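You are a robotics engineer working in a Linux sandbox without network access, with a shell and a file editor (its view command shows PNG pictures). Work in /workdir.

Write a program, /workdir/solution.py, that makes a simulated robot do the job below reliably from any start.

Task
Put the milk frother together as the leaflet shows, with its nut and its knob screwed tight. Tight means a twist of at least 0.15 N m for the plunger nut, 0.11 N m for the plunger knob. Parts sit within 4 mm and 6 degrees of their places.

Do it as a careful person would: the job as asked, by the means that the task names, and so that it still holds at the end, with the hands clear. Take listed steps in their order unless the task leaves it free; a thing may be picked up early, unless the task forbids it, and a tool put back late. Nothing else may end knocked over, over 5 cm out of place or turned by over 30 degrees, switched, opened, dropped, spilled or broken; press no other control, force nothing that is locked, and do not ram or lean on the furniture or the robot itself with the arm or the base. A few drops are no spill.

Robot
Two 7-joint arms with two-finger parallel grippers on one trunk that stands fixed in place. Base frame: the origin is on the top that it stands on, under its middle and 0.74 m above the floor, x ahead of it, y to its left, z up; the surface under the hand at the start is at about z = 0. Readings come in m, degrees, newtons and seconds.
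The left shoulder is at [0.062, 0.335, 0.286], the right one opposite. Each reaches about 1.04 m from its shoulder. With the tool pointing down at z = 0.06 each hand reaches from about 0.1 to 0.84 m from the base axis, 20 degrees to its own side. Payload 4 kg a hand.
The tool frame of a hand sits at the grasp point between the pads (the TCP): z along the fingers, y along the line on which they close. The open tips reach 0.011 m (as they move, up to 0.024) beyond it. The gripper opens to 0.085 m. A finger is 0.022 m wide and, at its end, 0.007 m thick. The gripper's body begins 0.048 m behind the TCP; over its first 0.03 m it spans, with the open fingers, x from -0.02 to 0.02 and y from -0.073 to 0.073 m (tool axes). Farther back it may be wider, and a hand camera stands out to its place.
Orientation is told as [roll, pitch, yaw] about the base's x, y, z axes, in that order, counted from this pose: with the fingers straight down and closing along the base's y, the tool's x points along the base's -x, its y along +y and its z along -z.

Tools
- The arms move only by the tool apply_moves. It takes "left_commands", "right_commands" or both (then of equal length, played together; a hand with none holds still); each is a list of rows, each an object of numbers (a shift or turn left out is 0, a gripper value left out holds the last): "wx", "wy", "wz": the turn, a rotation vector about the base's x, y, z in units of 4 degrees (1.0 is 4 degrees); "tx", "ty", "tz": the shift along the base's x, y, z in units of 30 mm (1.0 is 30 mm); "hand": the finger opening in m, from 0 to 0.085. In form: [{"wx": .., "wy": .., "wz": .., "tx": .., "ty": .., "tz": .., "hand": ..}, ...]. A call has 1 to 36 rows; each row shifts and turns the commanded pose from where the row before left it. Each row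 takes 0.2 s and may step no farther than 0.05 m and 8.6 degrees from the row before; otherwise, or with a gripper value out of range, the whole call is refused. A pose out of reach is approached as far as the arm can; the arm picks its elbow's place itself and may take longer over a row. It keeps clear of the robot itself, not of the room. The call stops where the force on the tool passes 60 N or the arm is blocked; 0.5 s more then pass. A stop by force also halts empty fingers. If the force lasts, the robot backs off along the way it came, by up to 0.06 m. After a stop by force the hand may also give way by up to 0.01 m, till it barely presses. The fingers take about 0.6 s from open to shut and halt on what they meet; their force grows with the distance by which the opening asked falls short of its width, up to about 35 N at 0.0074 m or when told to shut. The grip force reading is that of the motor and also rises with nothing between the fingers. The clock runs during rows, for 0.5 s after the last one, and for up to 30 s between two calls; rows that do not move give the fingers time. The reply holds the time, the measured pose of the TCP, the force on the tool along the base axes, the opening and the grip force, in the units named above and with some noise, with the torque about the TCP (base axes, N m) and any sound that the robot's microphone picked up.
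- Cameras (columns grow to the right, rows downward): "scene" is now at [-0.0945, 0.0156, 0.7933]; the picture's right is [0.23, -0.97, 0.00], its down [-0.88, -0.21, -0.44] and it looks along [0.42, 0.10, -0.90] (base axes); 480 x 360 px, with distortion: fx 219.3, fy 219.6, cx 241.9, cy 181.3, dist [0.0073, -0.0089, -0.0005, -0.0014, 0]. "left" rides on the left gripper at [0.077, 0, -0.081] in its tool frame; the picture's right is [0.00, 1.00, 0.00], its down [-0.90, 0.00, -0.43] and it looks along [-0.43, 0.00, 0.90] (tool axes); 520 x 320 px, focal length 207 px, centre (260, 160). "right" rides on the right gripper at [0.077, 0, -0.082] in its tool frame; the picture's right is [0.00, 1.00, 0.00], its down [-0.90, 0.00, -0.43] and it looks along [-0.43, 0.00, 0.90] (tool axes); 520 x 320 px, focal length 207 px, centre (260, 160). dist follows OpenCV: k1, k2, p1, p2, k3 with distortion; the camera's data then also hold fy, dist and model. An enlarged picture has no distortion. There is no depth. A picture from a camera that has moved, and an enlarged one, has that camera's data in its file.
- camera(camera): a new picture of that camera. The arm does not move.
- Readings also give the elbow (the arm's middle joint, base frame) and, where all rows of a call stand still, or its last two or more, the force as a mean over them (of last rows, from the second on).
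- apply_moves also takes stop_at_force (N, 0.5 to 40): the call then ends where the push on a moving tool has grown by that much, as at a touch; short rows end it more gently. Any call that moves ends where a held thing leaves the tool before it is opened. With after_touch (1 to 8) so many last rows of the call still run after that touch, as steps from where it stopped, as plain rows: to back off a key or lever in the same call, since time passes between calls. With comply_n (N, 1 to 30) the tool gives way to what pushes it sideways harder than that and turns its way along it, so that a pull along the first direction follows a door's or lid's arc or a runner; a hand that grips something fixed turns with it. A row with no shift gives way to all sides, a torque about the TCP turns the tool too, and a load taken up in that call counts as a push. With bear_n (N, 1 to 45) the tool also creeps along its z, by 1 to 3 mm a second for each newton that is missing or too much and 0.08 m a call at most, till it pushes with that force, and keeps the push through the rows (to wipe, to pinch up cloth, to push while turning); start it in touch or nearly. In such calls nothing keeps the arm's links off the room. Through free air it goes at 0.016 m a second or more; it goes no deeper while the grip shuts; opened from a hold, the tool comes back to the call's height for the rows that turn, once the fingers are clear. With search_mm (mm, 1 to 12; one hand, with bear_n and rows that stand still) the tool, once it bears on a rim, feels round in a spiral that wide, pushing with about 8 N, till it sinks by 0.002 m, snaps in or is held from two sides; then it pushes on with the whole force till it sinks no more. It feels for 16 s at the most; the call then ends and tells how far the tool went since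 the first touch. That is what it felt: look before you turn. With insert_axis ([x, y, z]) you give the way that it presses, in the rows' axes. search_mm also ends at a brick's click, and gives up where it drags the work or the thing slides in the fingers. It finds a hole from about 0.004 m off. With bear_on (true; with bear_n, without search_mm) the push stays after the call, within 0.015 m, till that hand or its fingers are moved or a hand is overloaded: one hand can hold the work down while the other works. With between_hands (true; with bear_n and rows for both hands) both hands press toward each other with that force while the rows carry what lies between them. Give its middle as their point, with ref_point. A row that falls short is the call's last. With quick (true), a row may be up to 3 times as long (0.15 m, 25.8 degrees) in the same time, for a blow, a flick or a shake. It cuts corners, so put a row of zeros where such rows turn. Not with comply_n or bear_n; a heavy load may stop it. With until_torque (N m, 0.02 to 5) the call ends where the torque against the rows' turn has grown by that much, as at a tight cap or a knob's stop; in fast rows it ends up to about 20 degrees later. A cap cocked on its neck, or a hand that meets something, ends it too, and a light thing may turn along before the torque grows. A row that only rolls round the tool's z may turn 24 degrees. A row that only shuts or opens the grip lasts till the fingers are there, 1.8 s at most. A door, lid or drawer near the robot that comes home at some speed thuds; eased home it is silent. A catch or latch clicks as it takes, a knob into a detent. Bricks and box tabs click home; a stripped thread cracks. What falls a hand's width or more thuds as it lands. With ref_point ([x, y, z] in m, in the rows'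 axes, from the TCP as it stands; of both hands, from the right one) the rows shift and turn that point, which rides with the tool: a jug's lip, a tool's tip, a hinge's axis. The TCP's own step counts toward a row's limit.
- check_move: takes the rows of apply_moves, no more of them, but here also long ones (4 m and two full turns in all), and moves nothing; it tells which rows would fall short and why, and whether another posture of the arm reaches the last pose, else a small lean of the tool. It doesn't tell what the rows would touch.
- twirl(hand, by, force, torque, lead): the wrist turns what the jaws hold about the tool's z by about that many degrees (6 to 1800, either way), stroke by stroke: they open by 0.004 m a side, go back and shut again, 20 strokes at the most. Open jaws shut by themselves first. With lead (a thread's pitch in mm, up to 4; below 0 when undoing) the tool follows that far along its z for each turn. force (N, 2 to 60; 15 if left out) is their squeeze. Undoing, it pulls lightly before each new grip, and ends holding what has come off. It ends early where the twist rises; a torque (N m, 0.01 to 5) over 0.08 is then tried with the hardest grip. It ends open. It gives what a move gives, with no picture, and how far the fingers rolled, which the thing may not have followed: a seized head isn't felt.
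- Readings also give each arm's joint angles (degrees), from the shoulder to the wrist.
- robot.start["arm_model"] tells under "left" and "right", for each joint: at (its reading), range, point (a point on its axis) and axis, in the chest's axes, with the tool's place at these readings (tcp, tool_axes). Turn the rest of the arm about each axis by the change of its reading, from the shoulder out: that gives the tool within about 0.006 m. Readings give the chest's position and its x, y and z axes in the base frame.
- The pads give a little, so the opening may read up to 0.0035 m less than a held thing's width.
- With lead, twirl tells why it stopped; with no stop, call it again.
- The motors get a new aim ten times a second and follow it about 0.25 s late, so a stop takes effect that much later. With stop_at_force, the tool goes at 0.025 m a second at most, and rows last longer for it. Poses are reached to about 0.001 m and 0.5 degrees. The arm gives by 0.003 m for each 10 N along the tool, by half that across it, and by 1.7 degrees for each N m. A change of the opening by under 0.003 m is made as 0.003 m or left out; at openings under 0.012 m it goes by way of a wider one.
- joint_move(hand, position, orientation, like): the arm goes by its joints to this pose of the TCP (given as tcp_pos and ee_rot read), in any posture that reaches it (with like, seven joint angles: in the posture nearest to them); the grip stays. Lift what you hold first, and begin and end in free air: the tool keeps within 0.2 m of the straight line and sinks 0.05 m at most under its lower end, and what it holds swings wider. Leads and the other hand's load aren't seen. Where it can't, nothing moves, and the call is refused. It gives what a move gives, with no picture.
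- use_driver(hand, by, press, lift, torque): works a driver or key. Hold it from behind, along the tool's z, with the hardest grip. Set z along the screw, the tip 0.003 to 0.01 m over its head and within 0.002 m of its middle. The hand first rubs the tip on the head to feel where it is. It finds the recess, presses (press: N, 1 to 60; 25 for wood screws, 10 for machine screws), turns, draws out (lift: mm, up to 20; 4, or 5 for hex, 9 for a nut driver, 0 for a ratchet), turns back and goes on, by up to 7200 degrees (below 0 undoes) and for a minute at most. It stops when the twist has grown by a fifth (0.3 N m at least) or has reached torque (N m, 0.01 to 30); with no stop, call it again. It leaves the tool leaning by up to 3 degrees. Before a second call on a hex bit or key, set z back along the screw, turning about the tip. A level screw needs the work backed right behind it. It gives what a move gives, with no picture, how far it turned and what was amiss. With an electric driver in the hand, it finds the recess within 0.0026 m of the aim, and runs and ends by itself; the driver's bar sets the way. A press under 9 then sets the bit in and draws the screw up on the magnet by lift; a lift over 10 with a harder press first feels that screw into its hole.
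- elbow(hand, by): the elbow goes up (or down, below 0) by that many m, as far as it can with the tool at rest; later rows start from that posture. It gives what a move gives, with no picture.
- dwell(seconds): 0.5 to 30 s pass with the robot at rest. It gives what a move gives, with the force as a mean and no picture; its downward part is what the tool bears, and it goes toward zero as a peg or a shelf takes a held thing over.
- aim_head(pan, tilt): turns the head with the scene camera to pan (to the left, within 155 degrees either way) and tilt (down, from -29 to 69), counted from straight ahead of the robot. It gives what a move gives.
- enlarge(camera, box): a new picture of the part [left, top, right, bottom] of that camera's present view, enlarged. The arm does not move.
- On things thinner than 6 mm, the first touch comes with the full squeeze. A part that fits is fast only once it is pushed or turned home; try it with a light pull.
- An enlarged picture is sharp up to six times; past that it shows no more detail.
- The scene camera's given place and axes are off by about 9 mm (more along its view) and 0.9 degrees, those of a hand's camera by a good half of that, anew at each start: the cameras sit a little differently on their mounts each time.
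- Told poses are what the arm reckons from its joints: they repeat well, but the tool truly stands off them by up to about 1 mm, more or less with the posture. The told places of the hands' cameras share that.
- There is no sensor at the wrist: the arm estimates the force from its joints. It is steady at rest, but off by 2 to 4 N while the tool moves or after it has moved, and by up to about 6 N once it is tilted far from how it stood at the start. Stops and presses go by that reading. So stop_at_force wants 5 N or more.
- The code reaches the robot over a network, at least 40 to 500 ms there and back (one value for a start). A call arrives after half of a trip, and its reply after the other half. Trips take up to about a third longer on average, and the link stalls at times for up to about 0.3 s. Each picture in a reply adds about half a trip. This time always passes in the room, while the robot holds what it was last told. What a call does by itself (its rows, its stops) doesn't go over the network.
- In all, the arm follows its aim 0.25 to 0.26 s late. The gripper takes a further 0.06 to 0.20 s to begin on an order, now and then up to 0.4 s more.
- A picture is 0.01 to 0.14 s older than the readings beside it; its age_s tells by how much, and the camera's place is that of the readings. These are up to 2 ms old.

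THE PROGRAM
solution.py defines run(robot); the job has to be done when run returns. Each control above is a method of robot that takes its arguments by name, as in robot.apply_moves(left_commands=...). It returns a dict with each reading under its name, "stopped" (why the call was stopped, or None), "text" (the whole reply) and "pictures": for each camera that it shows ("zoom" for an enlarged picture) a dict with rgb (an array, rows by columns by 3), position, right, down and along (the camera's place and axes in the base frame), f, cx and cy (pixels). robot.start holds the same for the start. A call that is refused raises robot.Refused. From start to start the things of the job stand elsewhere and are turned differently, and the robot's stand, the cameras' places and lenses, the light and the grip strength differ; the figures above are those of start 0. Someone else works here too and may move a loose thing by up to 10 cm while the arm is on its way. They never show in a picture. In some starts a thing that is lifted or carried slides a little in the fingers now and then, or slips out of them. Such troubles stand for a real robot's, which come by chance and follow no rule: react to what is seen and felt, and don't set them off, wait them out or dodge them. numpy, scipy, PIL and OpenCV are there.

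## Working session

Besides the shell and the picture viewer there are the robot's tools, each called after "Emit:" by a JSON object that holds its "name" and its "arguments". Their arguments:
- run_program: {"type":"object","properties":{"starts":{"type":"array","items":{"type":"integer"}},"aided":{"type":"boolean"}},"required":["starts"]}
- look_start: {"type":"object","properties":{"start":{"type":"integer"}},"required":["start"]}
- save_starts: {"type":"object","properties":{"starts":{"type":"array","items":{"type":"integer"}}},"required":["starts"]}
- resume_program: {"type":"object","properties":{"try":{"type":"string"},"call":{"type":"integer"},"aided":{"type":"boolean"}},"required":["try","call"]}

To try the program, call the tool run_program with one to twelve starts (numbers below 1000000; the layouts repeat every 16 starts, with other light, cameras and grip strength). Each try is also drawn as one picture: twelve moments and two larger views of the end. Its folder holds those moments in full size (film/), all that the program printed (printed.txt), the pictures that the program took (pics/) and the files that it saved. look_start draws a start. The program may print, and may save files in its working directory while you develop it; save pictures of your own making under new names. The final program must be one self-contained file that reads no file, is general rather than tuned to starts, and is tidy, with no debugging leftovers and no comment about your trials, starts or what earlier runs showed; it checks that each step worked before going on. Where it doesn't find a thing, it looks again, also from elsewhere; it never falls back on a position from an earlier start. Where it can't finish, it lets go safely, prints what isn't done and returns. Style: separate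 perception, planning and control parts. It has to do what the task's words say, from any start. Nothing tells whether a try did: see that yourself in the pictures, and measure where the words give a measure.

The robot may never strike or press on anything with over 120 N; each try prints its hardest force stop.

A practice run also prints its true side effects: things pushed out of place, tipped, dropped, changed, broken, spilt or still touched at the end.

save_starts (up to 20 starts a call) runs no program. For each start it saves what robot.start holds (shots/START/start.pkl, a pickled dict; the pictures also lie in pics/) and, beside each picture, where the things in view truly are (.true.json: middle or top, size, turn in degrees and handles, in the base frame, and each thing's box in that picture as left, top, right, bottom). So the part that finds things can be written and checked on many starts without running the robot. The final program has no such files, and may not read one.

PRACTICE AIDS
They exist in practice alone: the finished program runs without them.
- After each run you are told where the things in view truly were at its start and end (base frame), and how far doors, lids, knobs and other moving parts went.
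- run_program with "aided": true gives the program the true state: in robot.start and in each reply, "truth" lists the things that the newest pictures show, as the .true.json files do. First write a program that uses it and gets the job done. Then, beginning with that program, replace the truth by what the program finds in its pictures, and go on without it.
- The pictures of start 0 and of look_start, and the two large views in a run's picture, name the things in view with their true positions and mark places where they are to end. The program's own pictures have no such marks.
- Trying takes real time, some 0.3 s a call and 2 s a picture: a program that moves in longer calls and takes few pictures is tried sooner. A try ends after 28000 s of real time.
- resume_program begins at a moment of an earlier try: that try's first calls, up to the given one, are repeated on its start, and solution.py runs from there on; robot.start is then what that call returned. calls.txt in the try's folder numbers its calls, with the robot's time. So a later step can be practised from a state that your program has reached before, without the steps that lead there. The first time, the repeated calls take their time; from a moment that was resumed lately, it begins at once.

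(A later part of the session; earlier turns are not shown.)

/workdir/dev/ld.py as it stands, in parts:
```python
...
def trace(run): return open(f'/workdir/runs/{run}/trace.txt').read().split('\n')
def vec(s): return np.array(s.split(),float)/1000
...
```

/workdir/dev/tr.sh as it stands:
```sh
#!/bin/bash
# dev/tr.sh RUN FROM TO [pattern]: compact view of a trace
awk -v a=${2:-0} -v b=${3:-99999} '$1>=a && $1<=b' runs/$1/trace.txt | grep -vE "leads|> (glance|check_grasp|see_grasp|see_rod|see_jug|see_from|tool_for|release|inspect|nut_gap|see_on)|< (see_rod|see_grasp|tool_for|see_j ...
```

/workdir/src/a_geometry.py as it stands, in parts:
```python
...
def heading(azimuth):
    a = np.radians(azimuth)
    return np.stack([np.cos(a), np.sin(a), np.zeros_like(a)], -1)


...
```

```bash
cd /workdir; for r in 029_start44 029_start37; do a=$(grep -n "> see_on_rod .* fine" runs/$r/trace.txt | head -1 | awk '{print $2}'); dev/tr.sh $r $((a-8)) $((a+62)) "truth fine|truth plunger nut|standing (fine|nut)|touch|stopped|grip|attempt" | cut -c1-170 | head -40; done;  r=028_start33; a=$(grep -n "> see_on_rod .* coarse" runs/$r/trace.txt | head -1 | awk '{print $2}'); dev/tr.sh $r $((a-8)) $((a+2))
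```

```text
 139 225.6 * truth fine sieve [0.325, 0.143, 0.173] -90.0 [0.068, 0.068, 0.011]
 141 227.6  go left [324.2 142.3 196.8] tilt 179.6 | at [323.5 142.5 197.1] tilt 179.6 open 0.0200 grip 39.3 F [1.5 0.2 -0.2] Tz -0.04 q [29 10 -7 118 1 52 8]
 142 230.1 * truth fine sieve [0.325, 0.143, 0.16] -90.0 [0.068, 0.068, 0.011]
 142 230.1  touch left [324.2 142.3 184.8] tilt 179.6 -> False | at [325.1 142.4 183.6] tilt 179.6 open 0.0200 grip 38.8 F [-0.3 -0.4 -1.7] Tz 0.1 q [29 12 -7 119 2 49 8]
 143 233.0 * truth fine sieve [0.325, 0.142, 0.119] -90.0 [0.068, 0.068, 0.011]
 143 233.0 ! stopped: row 11 force | z 0.1423 F [0.1, -1.9, -1.5] []
 143 233.0  touch left 0.005 -> True | at [325.1 141.8 142.3] tilt 179.6 open 0.0200 grip 38.5 F [0.1 -1.9 -1.5] Tz 0.18 q [31 16 -4 123 2 41 8]
 144 234.0 * truth fine sieve [0.325, 0.142, 0.117] -91.0 [0.068, 0.068, 0.011]
 144 234.0  grip left 0.032 | at [324.6 141.8 142.8] tilt 179.6 open 0.0320 grip 0.1 F [0.9 0.4 -0.6] Tz 0.16 q [31 16 -4 123 2 41 8]
 145 235.9  go left [324.6 196 273.7] tilt 179.6 | at [324.9 196.7 273.6] tilt 179.4 open 0.0320 grip 0.0 F [-0.9 0.3 -0.7] Tz 0.07 q [25 1 -2 112 -0 66 18]
 147 235.9 standing fine sieve [325 140.3 40] moved [0.1 -2.3 0] score 0.31 truth centre [0.325, 0.142, 0.117] yaw -91.0
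 147 235.9 < attempt -> True cpu 6.0
 147 235.9 > attempt put the nut on the rod .
 148 242.8  swing left [281.3 484.8 360] tilt 180.0 | at [281.4 485.1 359.9] tilt 179.8 open 0.0320 grip 0.1 F [3.2 0.3 -0.1] Tz -0.04 q [-30 -6 5 102 1 84 -26]
 149 247.8  swing right [299 239.1 240] tilt 180.0 | at [298.6 238.7 239.7] tilt 179.8 open 0.0296 grip 0.0 F [1.7 -0.3 -0.8] Tz 0.03 q [68 46 2 48 -1 85 69]
 150 249.3  grip right 0.0456 | at [299.4 238.9 240] tilt 179.8 open 0.0456 grip 0.0 F [1.8 0.9 -1.1] Tz 0.0 q [68 46 2 48 -1 85 69]
 152 251.3  go right [299 239.1 121.5] tilt 180.0 | at [298.9 238.8 120.9] tilt 179.9 open 0.0456 grip 0.1 F [1.1 -0.9 -0.8] Tz -0.08 q [67 51 0 62 -0 67 68]
 156 257.5  go right [294 235.7 51.5] tilt 180.0 | at [294.6 235.7 52.3] tilt 179.9 open 0.0456 grip 0.0 F [0.1 -0.5 -1.2] Tz -0.05 q [69 55 3 67 -3 58 54]
 157 259.5  touch right 0.003 -> False | at [294.1 235.6 35.1] tilt 179.7 open 0.0456 grip 0.1 F [0.5 0.9 1.2] Tz 0.04 q [68 56 2 67 -3 57 55]
 158 261.0  grip right 0 | at [294 235.7 36.3] tilt 179.7 open 0.0256 grip 38.9 F [0.9 -0.2 -0.2] Tz -0.11 q [68 56 2 67 -3 57 55]
 159 264.6 * truth plunger nut [0.293, 0.236, 0.22] -144.0 [0.026, 0.026, 0.014]
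 159 264.6  go right [294 235.7 240] tilt 180.0 | at [293.3 235.4 239.2] tilt 179.7 open 0.0256 grip 38.4 F [0.7 0.5 -1.1] Tz -0.07 q [69 45 3 51 -2 84 53]
 161 267.6 * truth plunger nut [0.32, 0.09, 0.255] -129.0 [0.026, 0.026, 0.014]
 161 267.6  swing right [319.4 90.4 274.2] tilt 179.7 | at [319.8 90 274.3] tilt 179.7 open 0.0256 grip 38.7 F [1.4 0.8 -0.9] Tz -0.16 q [57 27 -2 77 1 76 76]
 165 270.8 * truth plunger nut [0.325, 0.143, 0.174] -128.0 [0.026, 0.026, 0.014]
 167 272.8  go right [325.6 141.8 193.2] tilt 179.7 | at [325.8 141.5 193.7] tilt 179.5 open 0.0256 grip 38.8 F [0 0.3 -1.6] Tz -0.06 q [60 37 -1 75 0 68 74]
 168 275.4 * truth plunger nut [0.325, 0.142, 0.162] -129.0 [0.026, 0.026, 0.014]
 168 275.4  touch right [325.6 141.8 181.2] tilt 179.7 -> False | at [325.2 141.5 180.7] tilt 179.5 open 0.0256 grip 38.9 F [0.9 -0.4 0] Tz 0.08 q [60 38 -1 77 0 66 74]
 169 277.7 * truth plunger nut [0.325, 0.142, 0.13] -129.0 [0.026, 0.026, 0.014]
 169 277.7 ! stopped: row 9 force | z 0.1490 F [0.7, -0.2, -0.2] []
 169 277.7  touch right 0.005 -> True | at [325.6 141.8 149] tilt 179.9 open 0.0256 grip 38.5 F [0.7 -0.2 -0.2] Tz 0.08 q [60 39 -1 80 1 61 74]
 170 278.8  grip right 0.0376 | at [325.6 141.8 148.8] tilt 179.9 open 0.0376 grip 0.0 F [1 -0.1 -0.9] Tz 0.07 q [60 39 -1 80 1 61 74]
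 171 280.8  go right [319.8 90 274.3] tilt 179.7 | at [319.6 89.2 274.6] tilt 179.6 open 0.0376 grip 0.1 F [1.7 1 -1.7] Tz -0.09 q [56 27 -3 77 1 76 76]
 173 280.8 standing nut [324.9 143.2 57] moved [0.2 1.8 -0] score 0.36 truth centre [0.325, 0.142, 0.129] yaw -128.0
 173 280.8 < attempt -> True cpu 7.8
 173 280.8 > attempt screw the nut tight .
 174 291.4  swing right [371.9 -150.1 360] tilt 180.0 | at [372.3 -150.5 360.2] tilt 179.6 open 0.0376 grip 0.1 F [-0.6 0.6 -1.6] Tz 0.0 q [33 6 4 90 -1 84 91]
 175 295.0  swing left [324.7 141.4 310] tilt 180.0 | at [324.7 141.4 310.2] tilt 179.9 open 0.0320 grip 0.0 F [1.7 0.2 -0.1] Tz 0.03 q [31 3 -5 103 0 74 24]
 176 296.0  grip left 0.026 | at [324.6 141.4 310.2] tilt 179.9 open 0.0260 grip 0.1 F [1.9 0.2 -0.2] Tz 0.04 q [31 3 -5 103 0 74 24]
 181 300.7  go left [324.3 141.9 175] tilt 180.0 | at [324.5 141.6 175.2] tilt 179.9 open 0.0260 grip 0.1 F [1.5 1 1.6] Tz 0.01 q [34 13 -2 120 0 48 24]
 137 208.8 * truth fine sieve [0.313, 0.148, 0.172] -15.0 [0.068, 0.068, 0.011]
 139 210.8  go left [312.3 148.1 195.9] tilt 179.9 | at [312.8 148.3 196.7] tilt 180.0 open 0.0201 grip 23.5 F [0.8 0.4 1.6] Tz -0.03 q [30 9 -6 119 1 52 23]
 140 213.4 * truth fine sieve [0.312, 0.147, 0.16] -16.0 [0.068, 0.068, 0.011]
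 140 213.4  touch left [312.3 148.1 183.9] tilt 179.9 -> False | at [311.5 147.8 183.8] tilt 179.7 open 0.0201 grip 24.2 F [0.4 -0.4 0.9] Tz 0.02 q [30 10 -7 121 2 49 22]
 141 216.1 * truth fine sieve [0.312, 0.147, 0.121] -16.0 [0.068, 0.068, 0.011]
 141 216.1 ! stopped: row 11 force | z 0.1437 F [-0.4, 0.7, -0.4] []
 141 216.1  touch left 0.005 -> True | at [311.6 147.9 143.7] tilt 179.7 open 0.0201 grip 23.3 F [-0.4 0.7 -0.4] Tz -0.03 q [33 15 -4 125 2 40 22]
 142 217.1 * truth fine sieve [0.313, 0.148, 0.117] -16.0 [0.068, 0.068, 0.011]
 142 217.1  grip left 0.0321 | at [311.6 147.9 143.5] tilt 179.7 open 0.0320 grip 0.1 F [-0.7 0.5 -0.4] Tz -0.04 q [33 15 -4 125 2 40 22]
 143 219.1  go left [331.1 198 274.3] tilt 179.7 | at [330.8 198.1 274.7] tilt 179.8 open 0.0320 grip 0.0 F [-0.7 1.1 -0.9] Tz 0.04 q [25 2 -0 112 0 67 34]
 145 219.1 standing fine sieve [314.1 145.8 40] moved [1.7 -1.9 0] score 0.33 truth centre [0.313, 0.148, 0.117] yaw -16.0
 145 219.1 < attempt -> True cpu 5.2
 145 219.1 > attempt put the nut on the rod .
 146 223.8  go right [371.8 -150 360] tilt 180.0 | at [371.6 -150.3 360.3] tilt 179.7 open 0.0308 grip 0.1 F [-0.2 1.4 -0.3] Tz 0.09 q [30 6 -1 90 0 84 150]
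 146 223.8  swing right [371.8 -150 360] tilt 180.0 | at [371.6 -150.3 360.3] tilt 179.7 open 0.0308 grip 0.1 F [-0.2 1.4 -0.3] Tz 0.09 q [30 6 -1 90 0 84 150]
 147 226.6  swing left [197.5 -53.5 240] tilt 180.0 | at [197.3 -53.4 240.2] tilt 179.9 open 0.0320 grip 0.0 F [-0.3 0.9 0.7] Tz -0.07 q [71 17 1 99 -0 64 20]
 148 227.6  grip left 0.0456 | at [197.8 -53.3 240.2] tilt 180.0 open 0.0461 grip 0.1 F [-0.5 0.6 0.9] Tz -0.12 q [71 17 1 99 -0 64 20]
 150 229.6  go left [197.5 -53.5 121.5] tilt 180.0 | at [197.6 -53.6 121.1] tilt 180.0 open 0.0461 grip 0.1 F [-1 0.9 2.1] Tz 0.04 q [70 27 0 110 0 43 20]
 154 236.4  go left [196.3 -55.4 51.5] tilt 180.0 | at [196.7 -54.8 50.2] tilt 179.7 open 0.0461 grip 0.2 F [-1.3 1.8 0.3] Tz 0.01 q [68 36 -3 113 3 32 33]
 155 238.1  touch left 0.003 -> False | at [195.6 -55.8 37.4] tilt 179.8 open 0.0461 grip 0.1 F [-0.2 2.5 1.7] Tz 0.01 q [69 37 -2 113 3 29 32]
 156 239.8  grip left 0 | at [195.6 -55.9 37.5] tilt 179.8 open 0.0252 grip 24.3 F [-0.2 2.4 1.7] Tz 0.01 q [69 37 -2 113 3 29 32]
 157 243.4 * truth plunger nut [0.197, -0.056, 0.22] 92.0 [0.026, 0.026, 0.014]
 157 243.4  go left [196.3 -55.4 240] tilt 180.0 | at [196.8 -55.5 240] tilt 179.7 open 0.0252 grip 24.1 F [-3.2 1.8 0.1] Tz -0.11 q [66 18 -6 98 2 64 33]
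 159 245.6  go right [371.8 -150 360] tilt 180.0 | at [371.7 -149.4 360] tilt 179.7 open 0.0308 grip 0.0 F [0.2 -0.3 0] Tz 0.07 q [30 7 -1 90 0 84 150]
 159 245.6  swing right [371.8 -150 360] tilt 180.0 | at [371.7 -149.4 360] tilt 179.7 open 0.0308 grip 0.0 F [0.2 -0.3 0] Tz 0.07 q [30 7 -1 90 0 84 150]
 160 248.2 * truth plunger nut [0.304, 0.201, 0.254] 167.0 [0.026, 0.026, 0.014]
 160 248.2  swing left [304.4 200.3 274.2] tilt 179.8 | at [303.8 200.5 274] tilt 179.6 open 0.0252 grip 24.0 F [-2 -0.3 1.2] Tz -0.09 q [34 -2 6 115 1 67 1]
 164 251.5 * truth plunger nut [0.311, 0.148, 0.172] 167.0 [0.026, 0.026, 0.014]
 166 253.5  go left [310.9 148.2 192.2] tilt 179.8 | at [311.3 147.9 192] tilt 179.9 open 0.0252 grip 23.7 F [-1.8 0.4 0.6] Tz -0.09 q [38 9 2 120 -0 51 -6]
 167 255.8 * truth plunger nut [0.311, 0.148, 0.16] 167.0 [0.026, 0.026, 0.014]
 167 255.8  touch left [310.9 148.2 180.2] tilt 179.8 -> False | at [311.6 147.7 179.9] tilt 179.9 open 0.0252 grip 23.5 F [-0.8 0.7 0] Tz -0.03 q [38 10 2 122 -0 48 -5]
 168 258.1 * truth plunger nut [0.312, 0.148, 0.13] 167.0 [0.026, 0.026, 0.014]
 168 258.1 ! stopped: row 8 force | z 0.1503 F [-0.9, 0.9, 1.5] []
 168 258.1  touch left 0.005 -> True | at [311.9 147.7 150.3] tilt 179.9 open 0.0252 grip 23.7 F [-0.9 0.9 1.5] Tz -0.08 q [37 14 2 124 -0 42 -5]
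 169 259.1  grip left 0.0372 | at [310.8 147.6 150.4] tilt 179.9 open 0.0376 grip 0.0 F [-0.5 1.2 1.3] Tz -0.06 q [38 14 2 124 -0 42 -5]
 170 260.9  go left [303.8 200.5 274] tilt 179.6 | at [303.5 200.9 273.9] tilt 179.5 open 0.0376 grip 0.0 F [-0.2 1.1 -0.8] Tz -0.05 q [33 -2 4 115 1 67 1]
 172 260.9 standing nut [315.2 146 57] moved [2 -1.7 0] score 0.33 truth centre [0.313, 0.148, 0.129] yaw 167.0
 172 260.9 < attempt -> True cpu 8.6
 172 260.9 > attempt screw the nut tight .
 173 269.1  swing left [313.2 147.7 310] tilt 180.0 | at [313.5 147.5 309.9] tilt 179.6 open 0.0376 grip 0.0 F [-1.9 1 0.1] Tz -0.1 q [36 1 1 105 0 74 9]
 100 162.2 standing rod end [219.5 28.1 14] moved [1.4 0.7 0] score 0.80 truth centre [0.219, 0.028, 0.089] yaw -105.0
 101 162.2 held coarse sieve [262 -2.8 244.6] tilt 0.2 in tool [-0.1 -0.7 29.4] tilt 179.8 moved [0.1 -0.3 0.1] score 0.58 truth centre [0.262, -0.003, 0.25] yaw -93.0
 102 166.0 * truth coarse sieve [0.22, 0.029, 0.173] -93.0 [0.068, 0.068, 0.011]
 103 167.1  go right [219.2 28.8 196.4] tilt 179.8 | at [219.2 28.8 196.2] tilt 179.8 open 0.0189 grip 35.0 F [0.2 -1 0.4] q [60 19 -7 106 2 56 126]
 104 169.6 * truth coarse sieve [0.22, 0.029, 0.16] -93.0 [0.068, 0.068, 0.011]
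 104 169.6  touch right [219.2 28.8 184.4] tilt 179.8 -> False | at [219.5 29 183.5] tilt 179.8 open 0.0189 grip 34.6 F [0.3 -0.4 0.9] q [63 20 -4 107 2 53 126]
 104 169.6 < start_on_rod -> [261.5 -2.1 274] tilt 179.6 cpu 1.1
 105 172.6 * truth plunger [0.22, 0.029, 0.09] -104.0 [0.066, 0.066, 0.15]
 105 172.6 * truth coarse sieve [0.22, 0.029, 0.116] -96.0 [0.068, 0.068, 0.011]
 105 172.6 ! stopped: row 12 force | z 0.1396 F [0.0, 0.3, -0.4] []
 105 172.6  touch right 0.005 -> True | at [219.5 29 139.6] tilt 179.9 open 0.0189 grip 35.0 F [0 0.3 -0.4] q [62 24 -5 111 3 45 125]
 106 173.7  grip right 0.0309 | at [219.5 28.8 140.8] tilt 179.8 open 0.0308 grip 0.0 F [0.9 0 0.4] q [62 24 -5 111 3 45 125]
 107 175.8  go right [261.5 -2.1 274] tilt 179.6 | at [261.4 -2.7 273.4] tilt 179.6 open 0.0308 grip 0.1 F [0.2 -0.4 0] q [54 13 -6 98 2 69 134]
 108 175.8 standing rod end [219.7 29.3 14] moved [1.5 1.9 0] score 0.75 truth centre [0.22, 0.029, 0.089] yaw -104.0
 109 175.8 standing coarse sieve [219.4 27.6 18] moved [-0.3 -1.8 -0] score 0.33 truth centre [0.22, 0.029, 0.116] yaw -97.0
 109 175.8 < see_on_rod -> True cpu 0.1
 109 175.8 < attempt -> True cpu 16.2
 109 175.8 > attempt put the spacer on the rod .
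 109 175.8 > onto_rod spacer
 109 175.8 > fetch spacer
 109 175.8 > pick spacer (left, right)
 109 175.8 > approach spacer (left, right)
 109 175.8 < rest right array(680, 4) -> Plan(right 2 [30 -4 0 112 0 72 150]) cpu 0.4
 109 175.8 start make room Plan(right 2 [30 -4 0 112 0 72 150])
 110 182.4  swing right [293.6 -195 300] tilt 180.0 | at [293.4 -195.7 300.3] tilt 179.8 open 0.0308 grip 0.1 F [0.1 -0.4 1.4] q [35 -4 5 112 0 72 150]
 110 182.4 start reach the spacer Plan(left 3 [44 18 0 98 -0 64 -89])
```

```bash
cd /workdir; cat > /tmp/t.py <<'EOF'
exec(open('/workdir/dev/ld.py').read())
for run in sorted(r.split('/')[-1] for r in glob.glob('/workdir/runs/02[789]*')):
    L=trace(run); out=[]; T={}; step=''; jug=None
    for i,l in enumerate(L):
        m=re.search(r'\* truth (.*?) (\[.*?\]) (\S+)',l)
        if m: T[m.group(1)]=(np.array(eval(m.group(2))),float(m.group(3)))
        m=re.search(r'> attempt (.*) \.',l)
        if m: step=m.group(1); out.append('\n    '+step[:22].ljust(22))
        if 'screw the nut' in step: break
        m=re.search(r' rim \[(.*?)\].*truth centre (\[.*?\]) yaw (\S+)',l)
        if m: jug=vec(m.group(1)); tj=np.array(eval(m.group(2)))-.019*heading(float(m.group(3))+90)
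        m=re.search(r'standing rod end \[(.*?)\] moved \[(.*?)\].*truth centre (\[.*?\])',l)
        if m: out.append(' seen %s true %s'%((vec(m.group(2))[:2]*1e3).round(1),((np.array(eval(m.group(3)))-tj)[:2]*1e3).round(1)))
        m=re.search(r'touch \w+ 0.005 -> True \| at \[(.*?)\]',l)
        if m: out.append(' STOP %.0f'%(vec(m.group(1))[2]*1e3))
        m=re.search(r'standing (coarse sieve|fine sieve|spacer|nut) .*truth centre (\[.*?\])',l)
        if m: out.append(' z %.0f'%(eval(m.group(2))[2]*1e3))
    if run in('028_start33','029_start44','029_start37','029_start35','029_start46','029_start43','029_start47','029_start36','029_start40'): print(run,''.join(out[1:]).rsplit('\n',1)[0])
EOF
python /tmp/t.py
```

```text
028_start33 
    put the plunger into t seen [0.8 1. ] true [1. 0.]
    put the coarse sieve o seen [1.4 0.7] true [1. 0.] STOP 140 seen [1.5 1.9] true [2. 1.] z 116
    put the spacer on the  seen [1.2 1.2] true [2.  0.7] STOP 147 seen [1.2 1.3] true [2.  0.7] z 35
    put the fine sieve on  seen [1.  0.9] true [2.  0.7] seen [0.8 0.8] true [2.  0.7] z 46
    put the nut on the rod seen [1.2 1.2] true [2.  0.7] seen [1.1 1.3] true [2.  0.7] z 64
029_start35 
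    put the plunger into t seen [-0.  -0.4] true [-1.  -0.1]
    put the coarse sieve o seen [-0.1 -0.7] true [-1.  -0.1] seen [-0.5 -0.8] true [-1.  -1.1] z 24
    put the spacer on the  seen [-0.6 -0.9] true [-1.  -1.1] seen [-0.6 -1.4] true [-1.  -1.1] z 35
    put the fine sieve on  seen [-0.4 -0.5] true [-1.  -1.1] seen [-0.4 -0.5] true [-1.  -1.1] z 46
    put the nut on the rod seen [-0.2 -0.9] true [-1.  -1.1] seen [-0.3 -0.9] true [-1.  -1.1] z 64
029_start36 
    put the plunger into t seen [-0.2 -0. ] true [-0.6  0.6]
    put the coarse sieve o seen [ 0.  -0.1] true [-0.6  0.6] seen [ 0.3 -0.1] true [-0.6 -0.4] z 24
    put the spacer on the  seen [ 0.3 -0.3] true [-0.6 -0.4] seen [ 0.2 -0.2] true [-0.6 -0.4] z 35
    put the fine sieve on  seen [0.1 0.1] true [-0.6 -0.4] seen [-1.2 -0.3] true [-1.6 -0.4] z 46
    put the nut on the rod seen [-1.2 -0.2] true [-1.6 -0.4] seen [-1.3 -0. ] true [-1.6 -0.4] z 64
029_start37 
    put the plunger into t seen [ 0.1 -0.3] true [-0.6 -0.4]
    put the coarse sieve o seen [-0.2  0. ] true [-0.6 -0.4] seen [-0.1  0. ] true [-0.6 -0.4] z 24
    put the spacer on the  seen [ 0.  -0.2] true [-0.6 -0.4] seen [ 0.2 -0.4] true [-0.6 -0.4] seen [-0.6 -0.6] true [-1.6 -0.4] z 35
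    put the fine sieve on  seen [-1.  -0.7] true [-1.6 -0.4] STOP 144 seen [-2.5 -0.9] true [-2.6 -0.4] z 117
    put the nut on the rod seen [-2.8 -0.7] true [-2.6 -0.4] STOP 150 seen [-2.  -0.4] true [-2.6 -0.4] z 129
029_start40 
    put the plunger into t seen [-0.8  0.3] true [-1.6  0.6]
    put the coarse sieve o seen [-0.8  0.4] true [-1.6  0.6] seen [-1.2  0.8] true [-1.6  0.6] z 24
    put the spacer on the  seen [-0.5  0.8] true [-1.6  0.6] seen [1.  0.2] true [0.4 0.6] z 35
    put the fine sieve on  seen [0.3 0.3] true [0.4 0.6] seen [0.2 0.3] true [0.4 0.6] z 46
    put the nut on the rod seen [0.5 0.2] true [0.4 0.6] seen [0.5 0.5] true [0.4 0.6] z 64
029_start43 
    put the plunger into t seen [-0.1 -0.3] true [-0.4  0.5]
    put the coarse sieve o seen [-0.5  0.1] true [-0.4  0.5] seen [-0.1  0.2] true [0.6 0.5] z 24
    put the spacer on the  seen [-0.1  0.1] true [0.6 0.5] seen [-0.3 -0.2] true [-0.4  0.5] z 35
    put the fine sieve on  seen [-0.2  0.1] true [-0.4  0.5] seen [-0.2 -0.9] true [ 0.6 -0.5] z 46
    put the nut on the rod seen [-0.  -1.5] true [ 0.6 -0.5] seen [-0.2 -1.5] true [ 0.6 -0.5] z 64
029_start44 
    put the plunger into t seen [-0.4  0.1] true [ 0.4 -0.4]
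    put the coarse sieve o seen [ 1.3 -0.5] true [ 0.4 -0.4] seen [ 1.1 -0.4] true [ 0.4 -0.4] z 24
    put the spacer on the  seen [0.8 0.1] true [ 0.4 -0.4] seen [2.  0.8] true [1.4 0.6] z 35
    put the fine sieve on  seen [2.  0.5] true [1.4 0.6] STOP 142 seen [ 2.6 -0.7] true [ 2.4 -0.4] z 117
    put the nut on the rod seen [2.2 0.1] true [ 2.4 -0.4] STOP 149 seen [ 2.6 -0.7] true [ 2.4 -0.4] z 129
029_start46 
    put the plunger into t seen [-0.1 -1. ] true [-0.6 -0.7]
    put the coarse sieve o seen [-0.2 -0.5] true [-0.6 -0.7] seen [-0.5 -0.7] true [-0.6 -0.7] z 24
    put the spacer on the  seen [-0.  -0.8] true [-0.6 -0.7] seen [-0.1 -0.4] true [-0.6 -0.7] z 35
    put the fine sieve on  seen [-0.5  0.2] true [-0.6 -0.7] seen [-0.5  0.2] true [-0.6 -0.7] z 46
    put the nut on the rod seen [-0.4  0.1] true [-0.6 -0.7] seen [ 0.3 -0.7] true [-0.6 -0.7] z 64
029_start47 
    put the plunger into t seen [ 5.4 -5.4] true [102.4  30.6] seen [-0.8 -0.6] true [-1.6 -0.4]
    put the coarse sieve o seen [-1.2 -0.3] true [-1.6 -0.4] seen [-1.7  0.1] true [-1.6 -0.4] z 24
    put the spacer on the  seen [-1.  0.] true [-1.6 -0.4] seen [-1.  0.] true [-1.6 -0.4] seen [-1.2  0.2] true [-1.6 -0.4] seen [-0.4 -0.7] true [-0.6 -0.4] z 35
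    put the fine sieve on  seen [-0.8 -0.9] true [-0.6 -0.4] seen [-0.7 -1.1] true [-0.6 -0.4] z 46
    put the nut on the rod seen [-0.4 -1. ] true [-0.6 -0.4] seen [-0.5 -1.3] true [-0.6 -0.4] z 64
```

```bash
cd /workdir; for r in 029_start35 029_start36 029_start37 029_start43 029_start44 029_start46 029_start47; do a=$(grep -n "> see_on_rod .* lid" runs/$r/trace.txt | head -1 | awk '{print $2}'); dev/tr.sh $r $((a-6)) $((a-1)) "truth frother lid|touch" | cut -c1-150 | tail -5; done
```

```text
 340 627.8  touch left [321.7 106.4 195] tilt 179.6 -> False | at [321.6 107.1 194.6] tilt 179.4 open 0.0232 grip 27.9 F [-0.5 -0.3 -1.3] Tz 0.04 q [4
 341 630.2 * truth frother lid [0.321, 0.107, 0.133] 90.0 [0.082, 0.082, 0.027]
 341 630.2  touch left 0.005 -> False | at [321.4 106.4 158.9] tilt 179.4 open 0.0232 grip 27.9 F [-0.3 -0.6 -0.6] Tz 0.1 q [43 17 4 118 -2 46 -114]
 342 633.2 * truth frother lid [0.321, 0.106, 0.121] 90.0 [0.082, 0.082, 0.027]
 342 633.2  touch left [321.8 106.4 144] tilt 179.4 -> True | at [321.5 105.6 146.8] tilt 179.6 open 0.0232 grip 27.6 F [-0.2 -0.4 -0.1] Tz -0.02 q [4
 397 811.9  touch right [315.3 147.2 193.9] tilt 179.8 -> False | at [315.2 147.5 194.3] tilt 179.7 open 0.0223 grip 26.6 F [-0.6 -1.1 1.2] Tz -0.04 q
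 398 814.7 * truth frother lid [0.315, 0.148, 0.131] -129.0 [0.082, 0.082, 0.027]
 398 814.7  touch right 0.005 -> False | at [315.2 147.8 156.9] tilt 179.7 open 0.0223 grip 27.0 F [-1.4 -1.2 0.4] Tz 0.11 q [60 39 -2 79 2 62 101]
 399 817.7 * truth frother lid [0.316, 0.149, 0.121] -129.0 [0.082, 0.082, 0.027]
 399 817.7  touch right [315 148.4 142.9] tilt 179.7 -> True | at [315.7 149.4 146.1] tilt 179.8 open 0.0223 grip 26.8 F [-1.6 1 2.3] Tz -0.07 q [60 4
 363 632.6  touch right [314.9 148.9 193.2] tilt 179.7 -> False | at [315.3 148.9 194.2] tilt 179.5 open 0.0231 grip 23.8 F [-0.2 0.6 -0.3] Tz -0.07 q
 364 635.0 * truth frother lid [0.315, 0.149, 0.132] 118.0 [0.082, 0.082, 0.027]
 364 635.0  touch right 0.005 -> False | at [314.9 148.8 156.8] tilt 179.5 open 0.0231 grip 24.1 F [0 1.4 1.7] Tz 0.05 q [61 39 -1 79 0 62 133]
 365 637.9 * truth frother lid [0.315, 0.148, 0.121] 118.0 [0.082, 0.082, 0.027]
 365 637.9  touch right [315.2 148.1 142.2] tilt 179.5 -> True | at [314.7 147.9 145.8] tilt 179.6 open 0.0231 grip 24.2 F [0.5 2.3 1.8] Tz 0.06 q [61
 367 644.8  touch right [265.4 191 195.1] tilt 179.7 -> False | at [265.1 190.2 195.4] tilt 179.6 open 0.0229 grip 22.4 F [-0.9 -1.9 -2.9] Tz 0.02 q [
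 368 647.2 * truth frother lid [0.266, 0.189, 0.133] 152.0 [0.082, 0.082, 0.027]
 368 647.2  touch right 0.005 -> False | at [266.4 189.2 159.1] tilt 179.6 open 0.0229 grip 22.9 F [-0.4 0.8 -2.5] Tz 0.07 q [68 41 -1 74 1 65 111]
 369 649.9 * truth frother lid [0.266, 0.189, 0.121] 152.0 [0.082, 0.082, 0.027]
 369 649.9  touch right [266.3 189.5 144.1] tilt 179.6 -> False | at [266.6 189.7 146.3] tilt 179.8 open 0.0229 grip 22.9 F [-0.4 0.3 0.9] Tz 0.21 q [
 360 639.0  touch right [323.1 142 194.7] tilt 179.7 -> False | at [323.2 142.3 194.8] tilt 179.9 open 0.0240 grip 39.2 F [0.2 0.8 -0.6] Tz 0.03 q [60
 361 641.4 * truth frother lid [0.323, 0.144, 0.132] 0.0 [0.082, 0.082, 0.027]
 361 641.4  touch right 0.005 -> False | at [322.7 143.8 157.7] tilt 179.9 open 0.0240 grip 39.1 F [1.7 1 -1.1] Tz 0.08 q [59 39 -3 79 2 62 118]
 362 644.2 * truth frother lid [0.323, 0.144, 0.121] 0.0 [0.082, 0.082, 0.027]
 362 644.2  touch right [322.3 143.6 143.7] tilt 179.9 -> False | at [322.8 144.1 146.7] tilt 179.6 open 0.0240 grip 39.3 F [0.6 0.2 4.1] Tz 0.04 q [6
 348 677.8  touch right [323.8 160.1 195.2] tilt 179.8 -> False | at [323.6 160.1 194.7] tilt 179.6 open 0.0236 grip 39.2 F [-1.3 1.9 1.4] Tz 0.25 q [
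 349 680.3 * truth frother lid [0.323, 0.16, 0.133] -156.0 [0.082, 0.082, 0.027]
 349 680.3  touch right 0.005 -> False | at [323.5 159.2 159.5] tilt 179.7 open 0.0236 grip 39.1 F [-0.7 1 0.3] Tz 0.33 q [61 41 -0 75 0 65 103]
 350 683.4 * truth frother lid [0.323, 0.16, 0.121] -156.0 [0.082, 0.082, 0.027]
 350 683.4  touch right [323.1 159.6 144.2] tilt 179.6 -> False | at [323.6 159.9 146.9] tilt 179.8 open 0.0236 grip 38.3 F [-1.9 -1.6 4.7] Tz -0.01 q
 408 893.9  touch right [313.4 147.8 194.7] tilt 179.7 -> False | at [312.6 147.8 195.3] tilt 179.5 open 0.0224 grip 23.7 F [1.3 -0.5 0.6] Tz -0.09 q 
 409 896.7 * truth frother lid [0.315, 0.149, 0.126] 8.0 [0.082, 0.082, 0.027]
 409 896.7  touch right 0.005 -> False | at [314.9 148.1 157.9] tilt 179.5 open 0.0219 grip 23.9 F [0.2 -1.3 0.8] Tz -0.18 q [60 39 -3 79 2 62 103]
 410 899.2 * truth frother lid [0.315, 0.149, 0.121] 8.0 [0.082, 0.082, 0.027]
 410 899.2  touch right [314.9 147.7 143.7] tilt 179.5 -> True | at [315.1 148.3 152.5] tilt 179.6 open 0.0219 grip 23.4 F [0.3 -1.2 2.5] Tz -0.1 q [6
```

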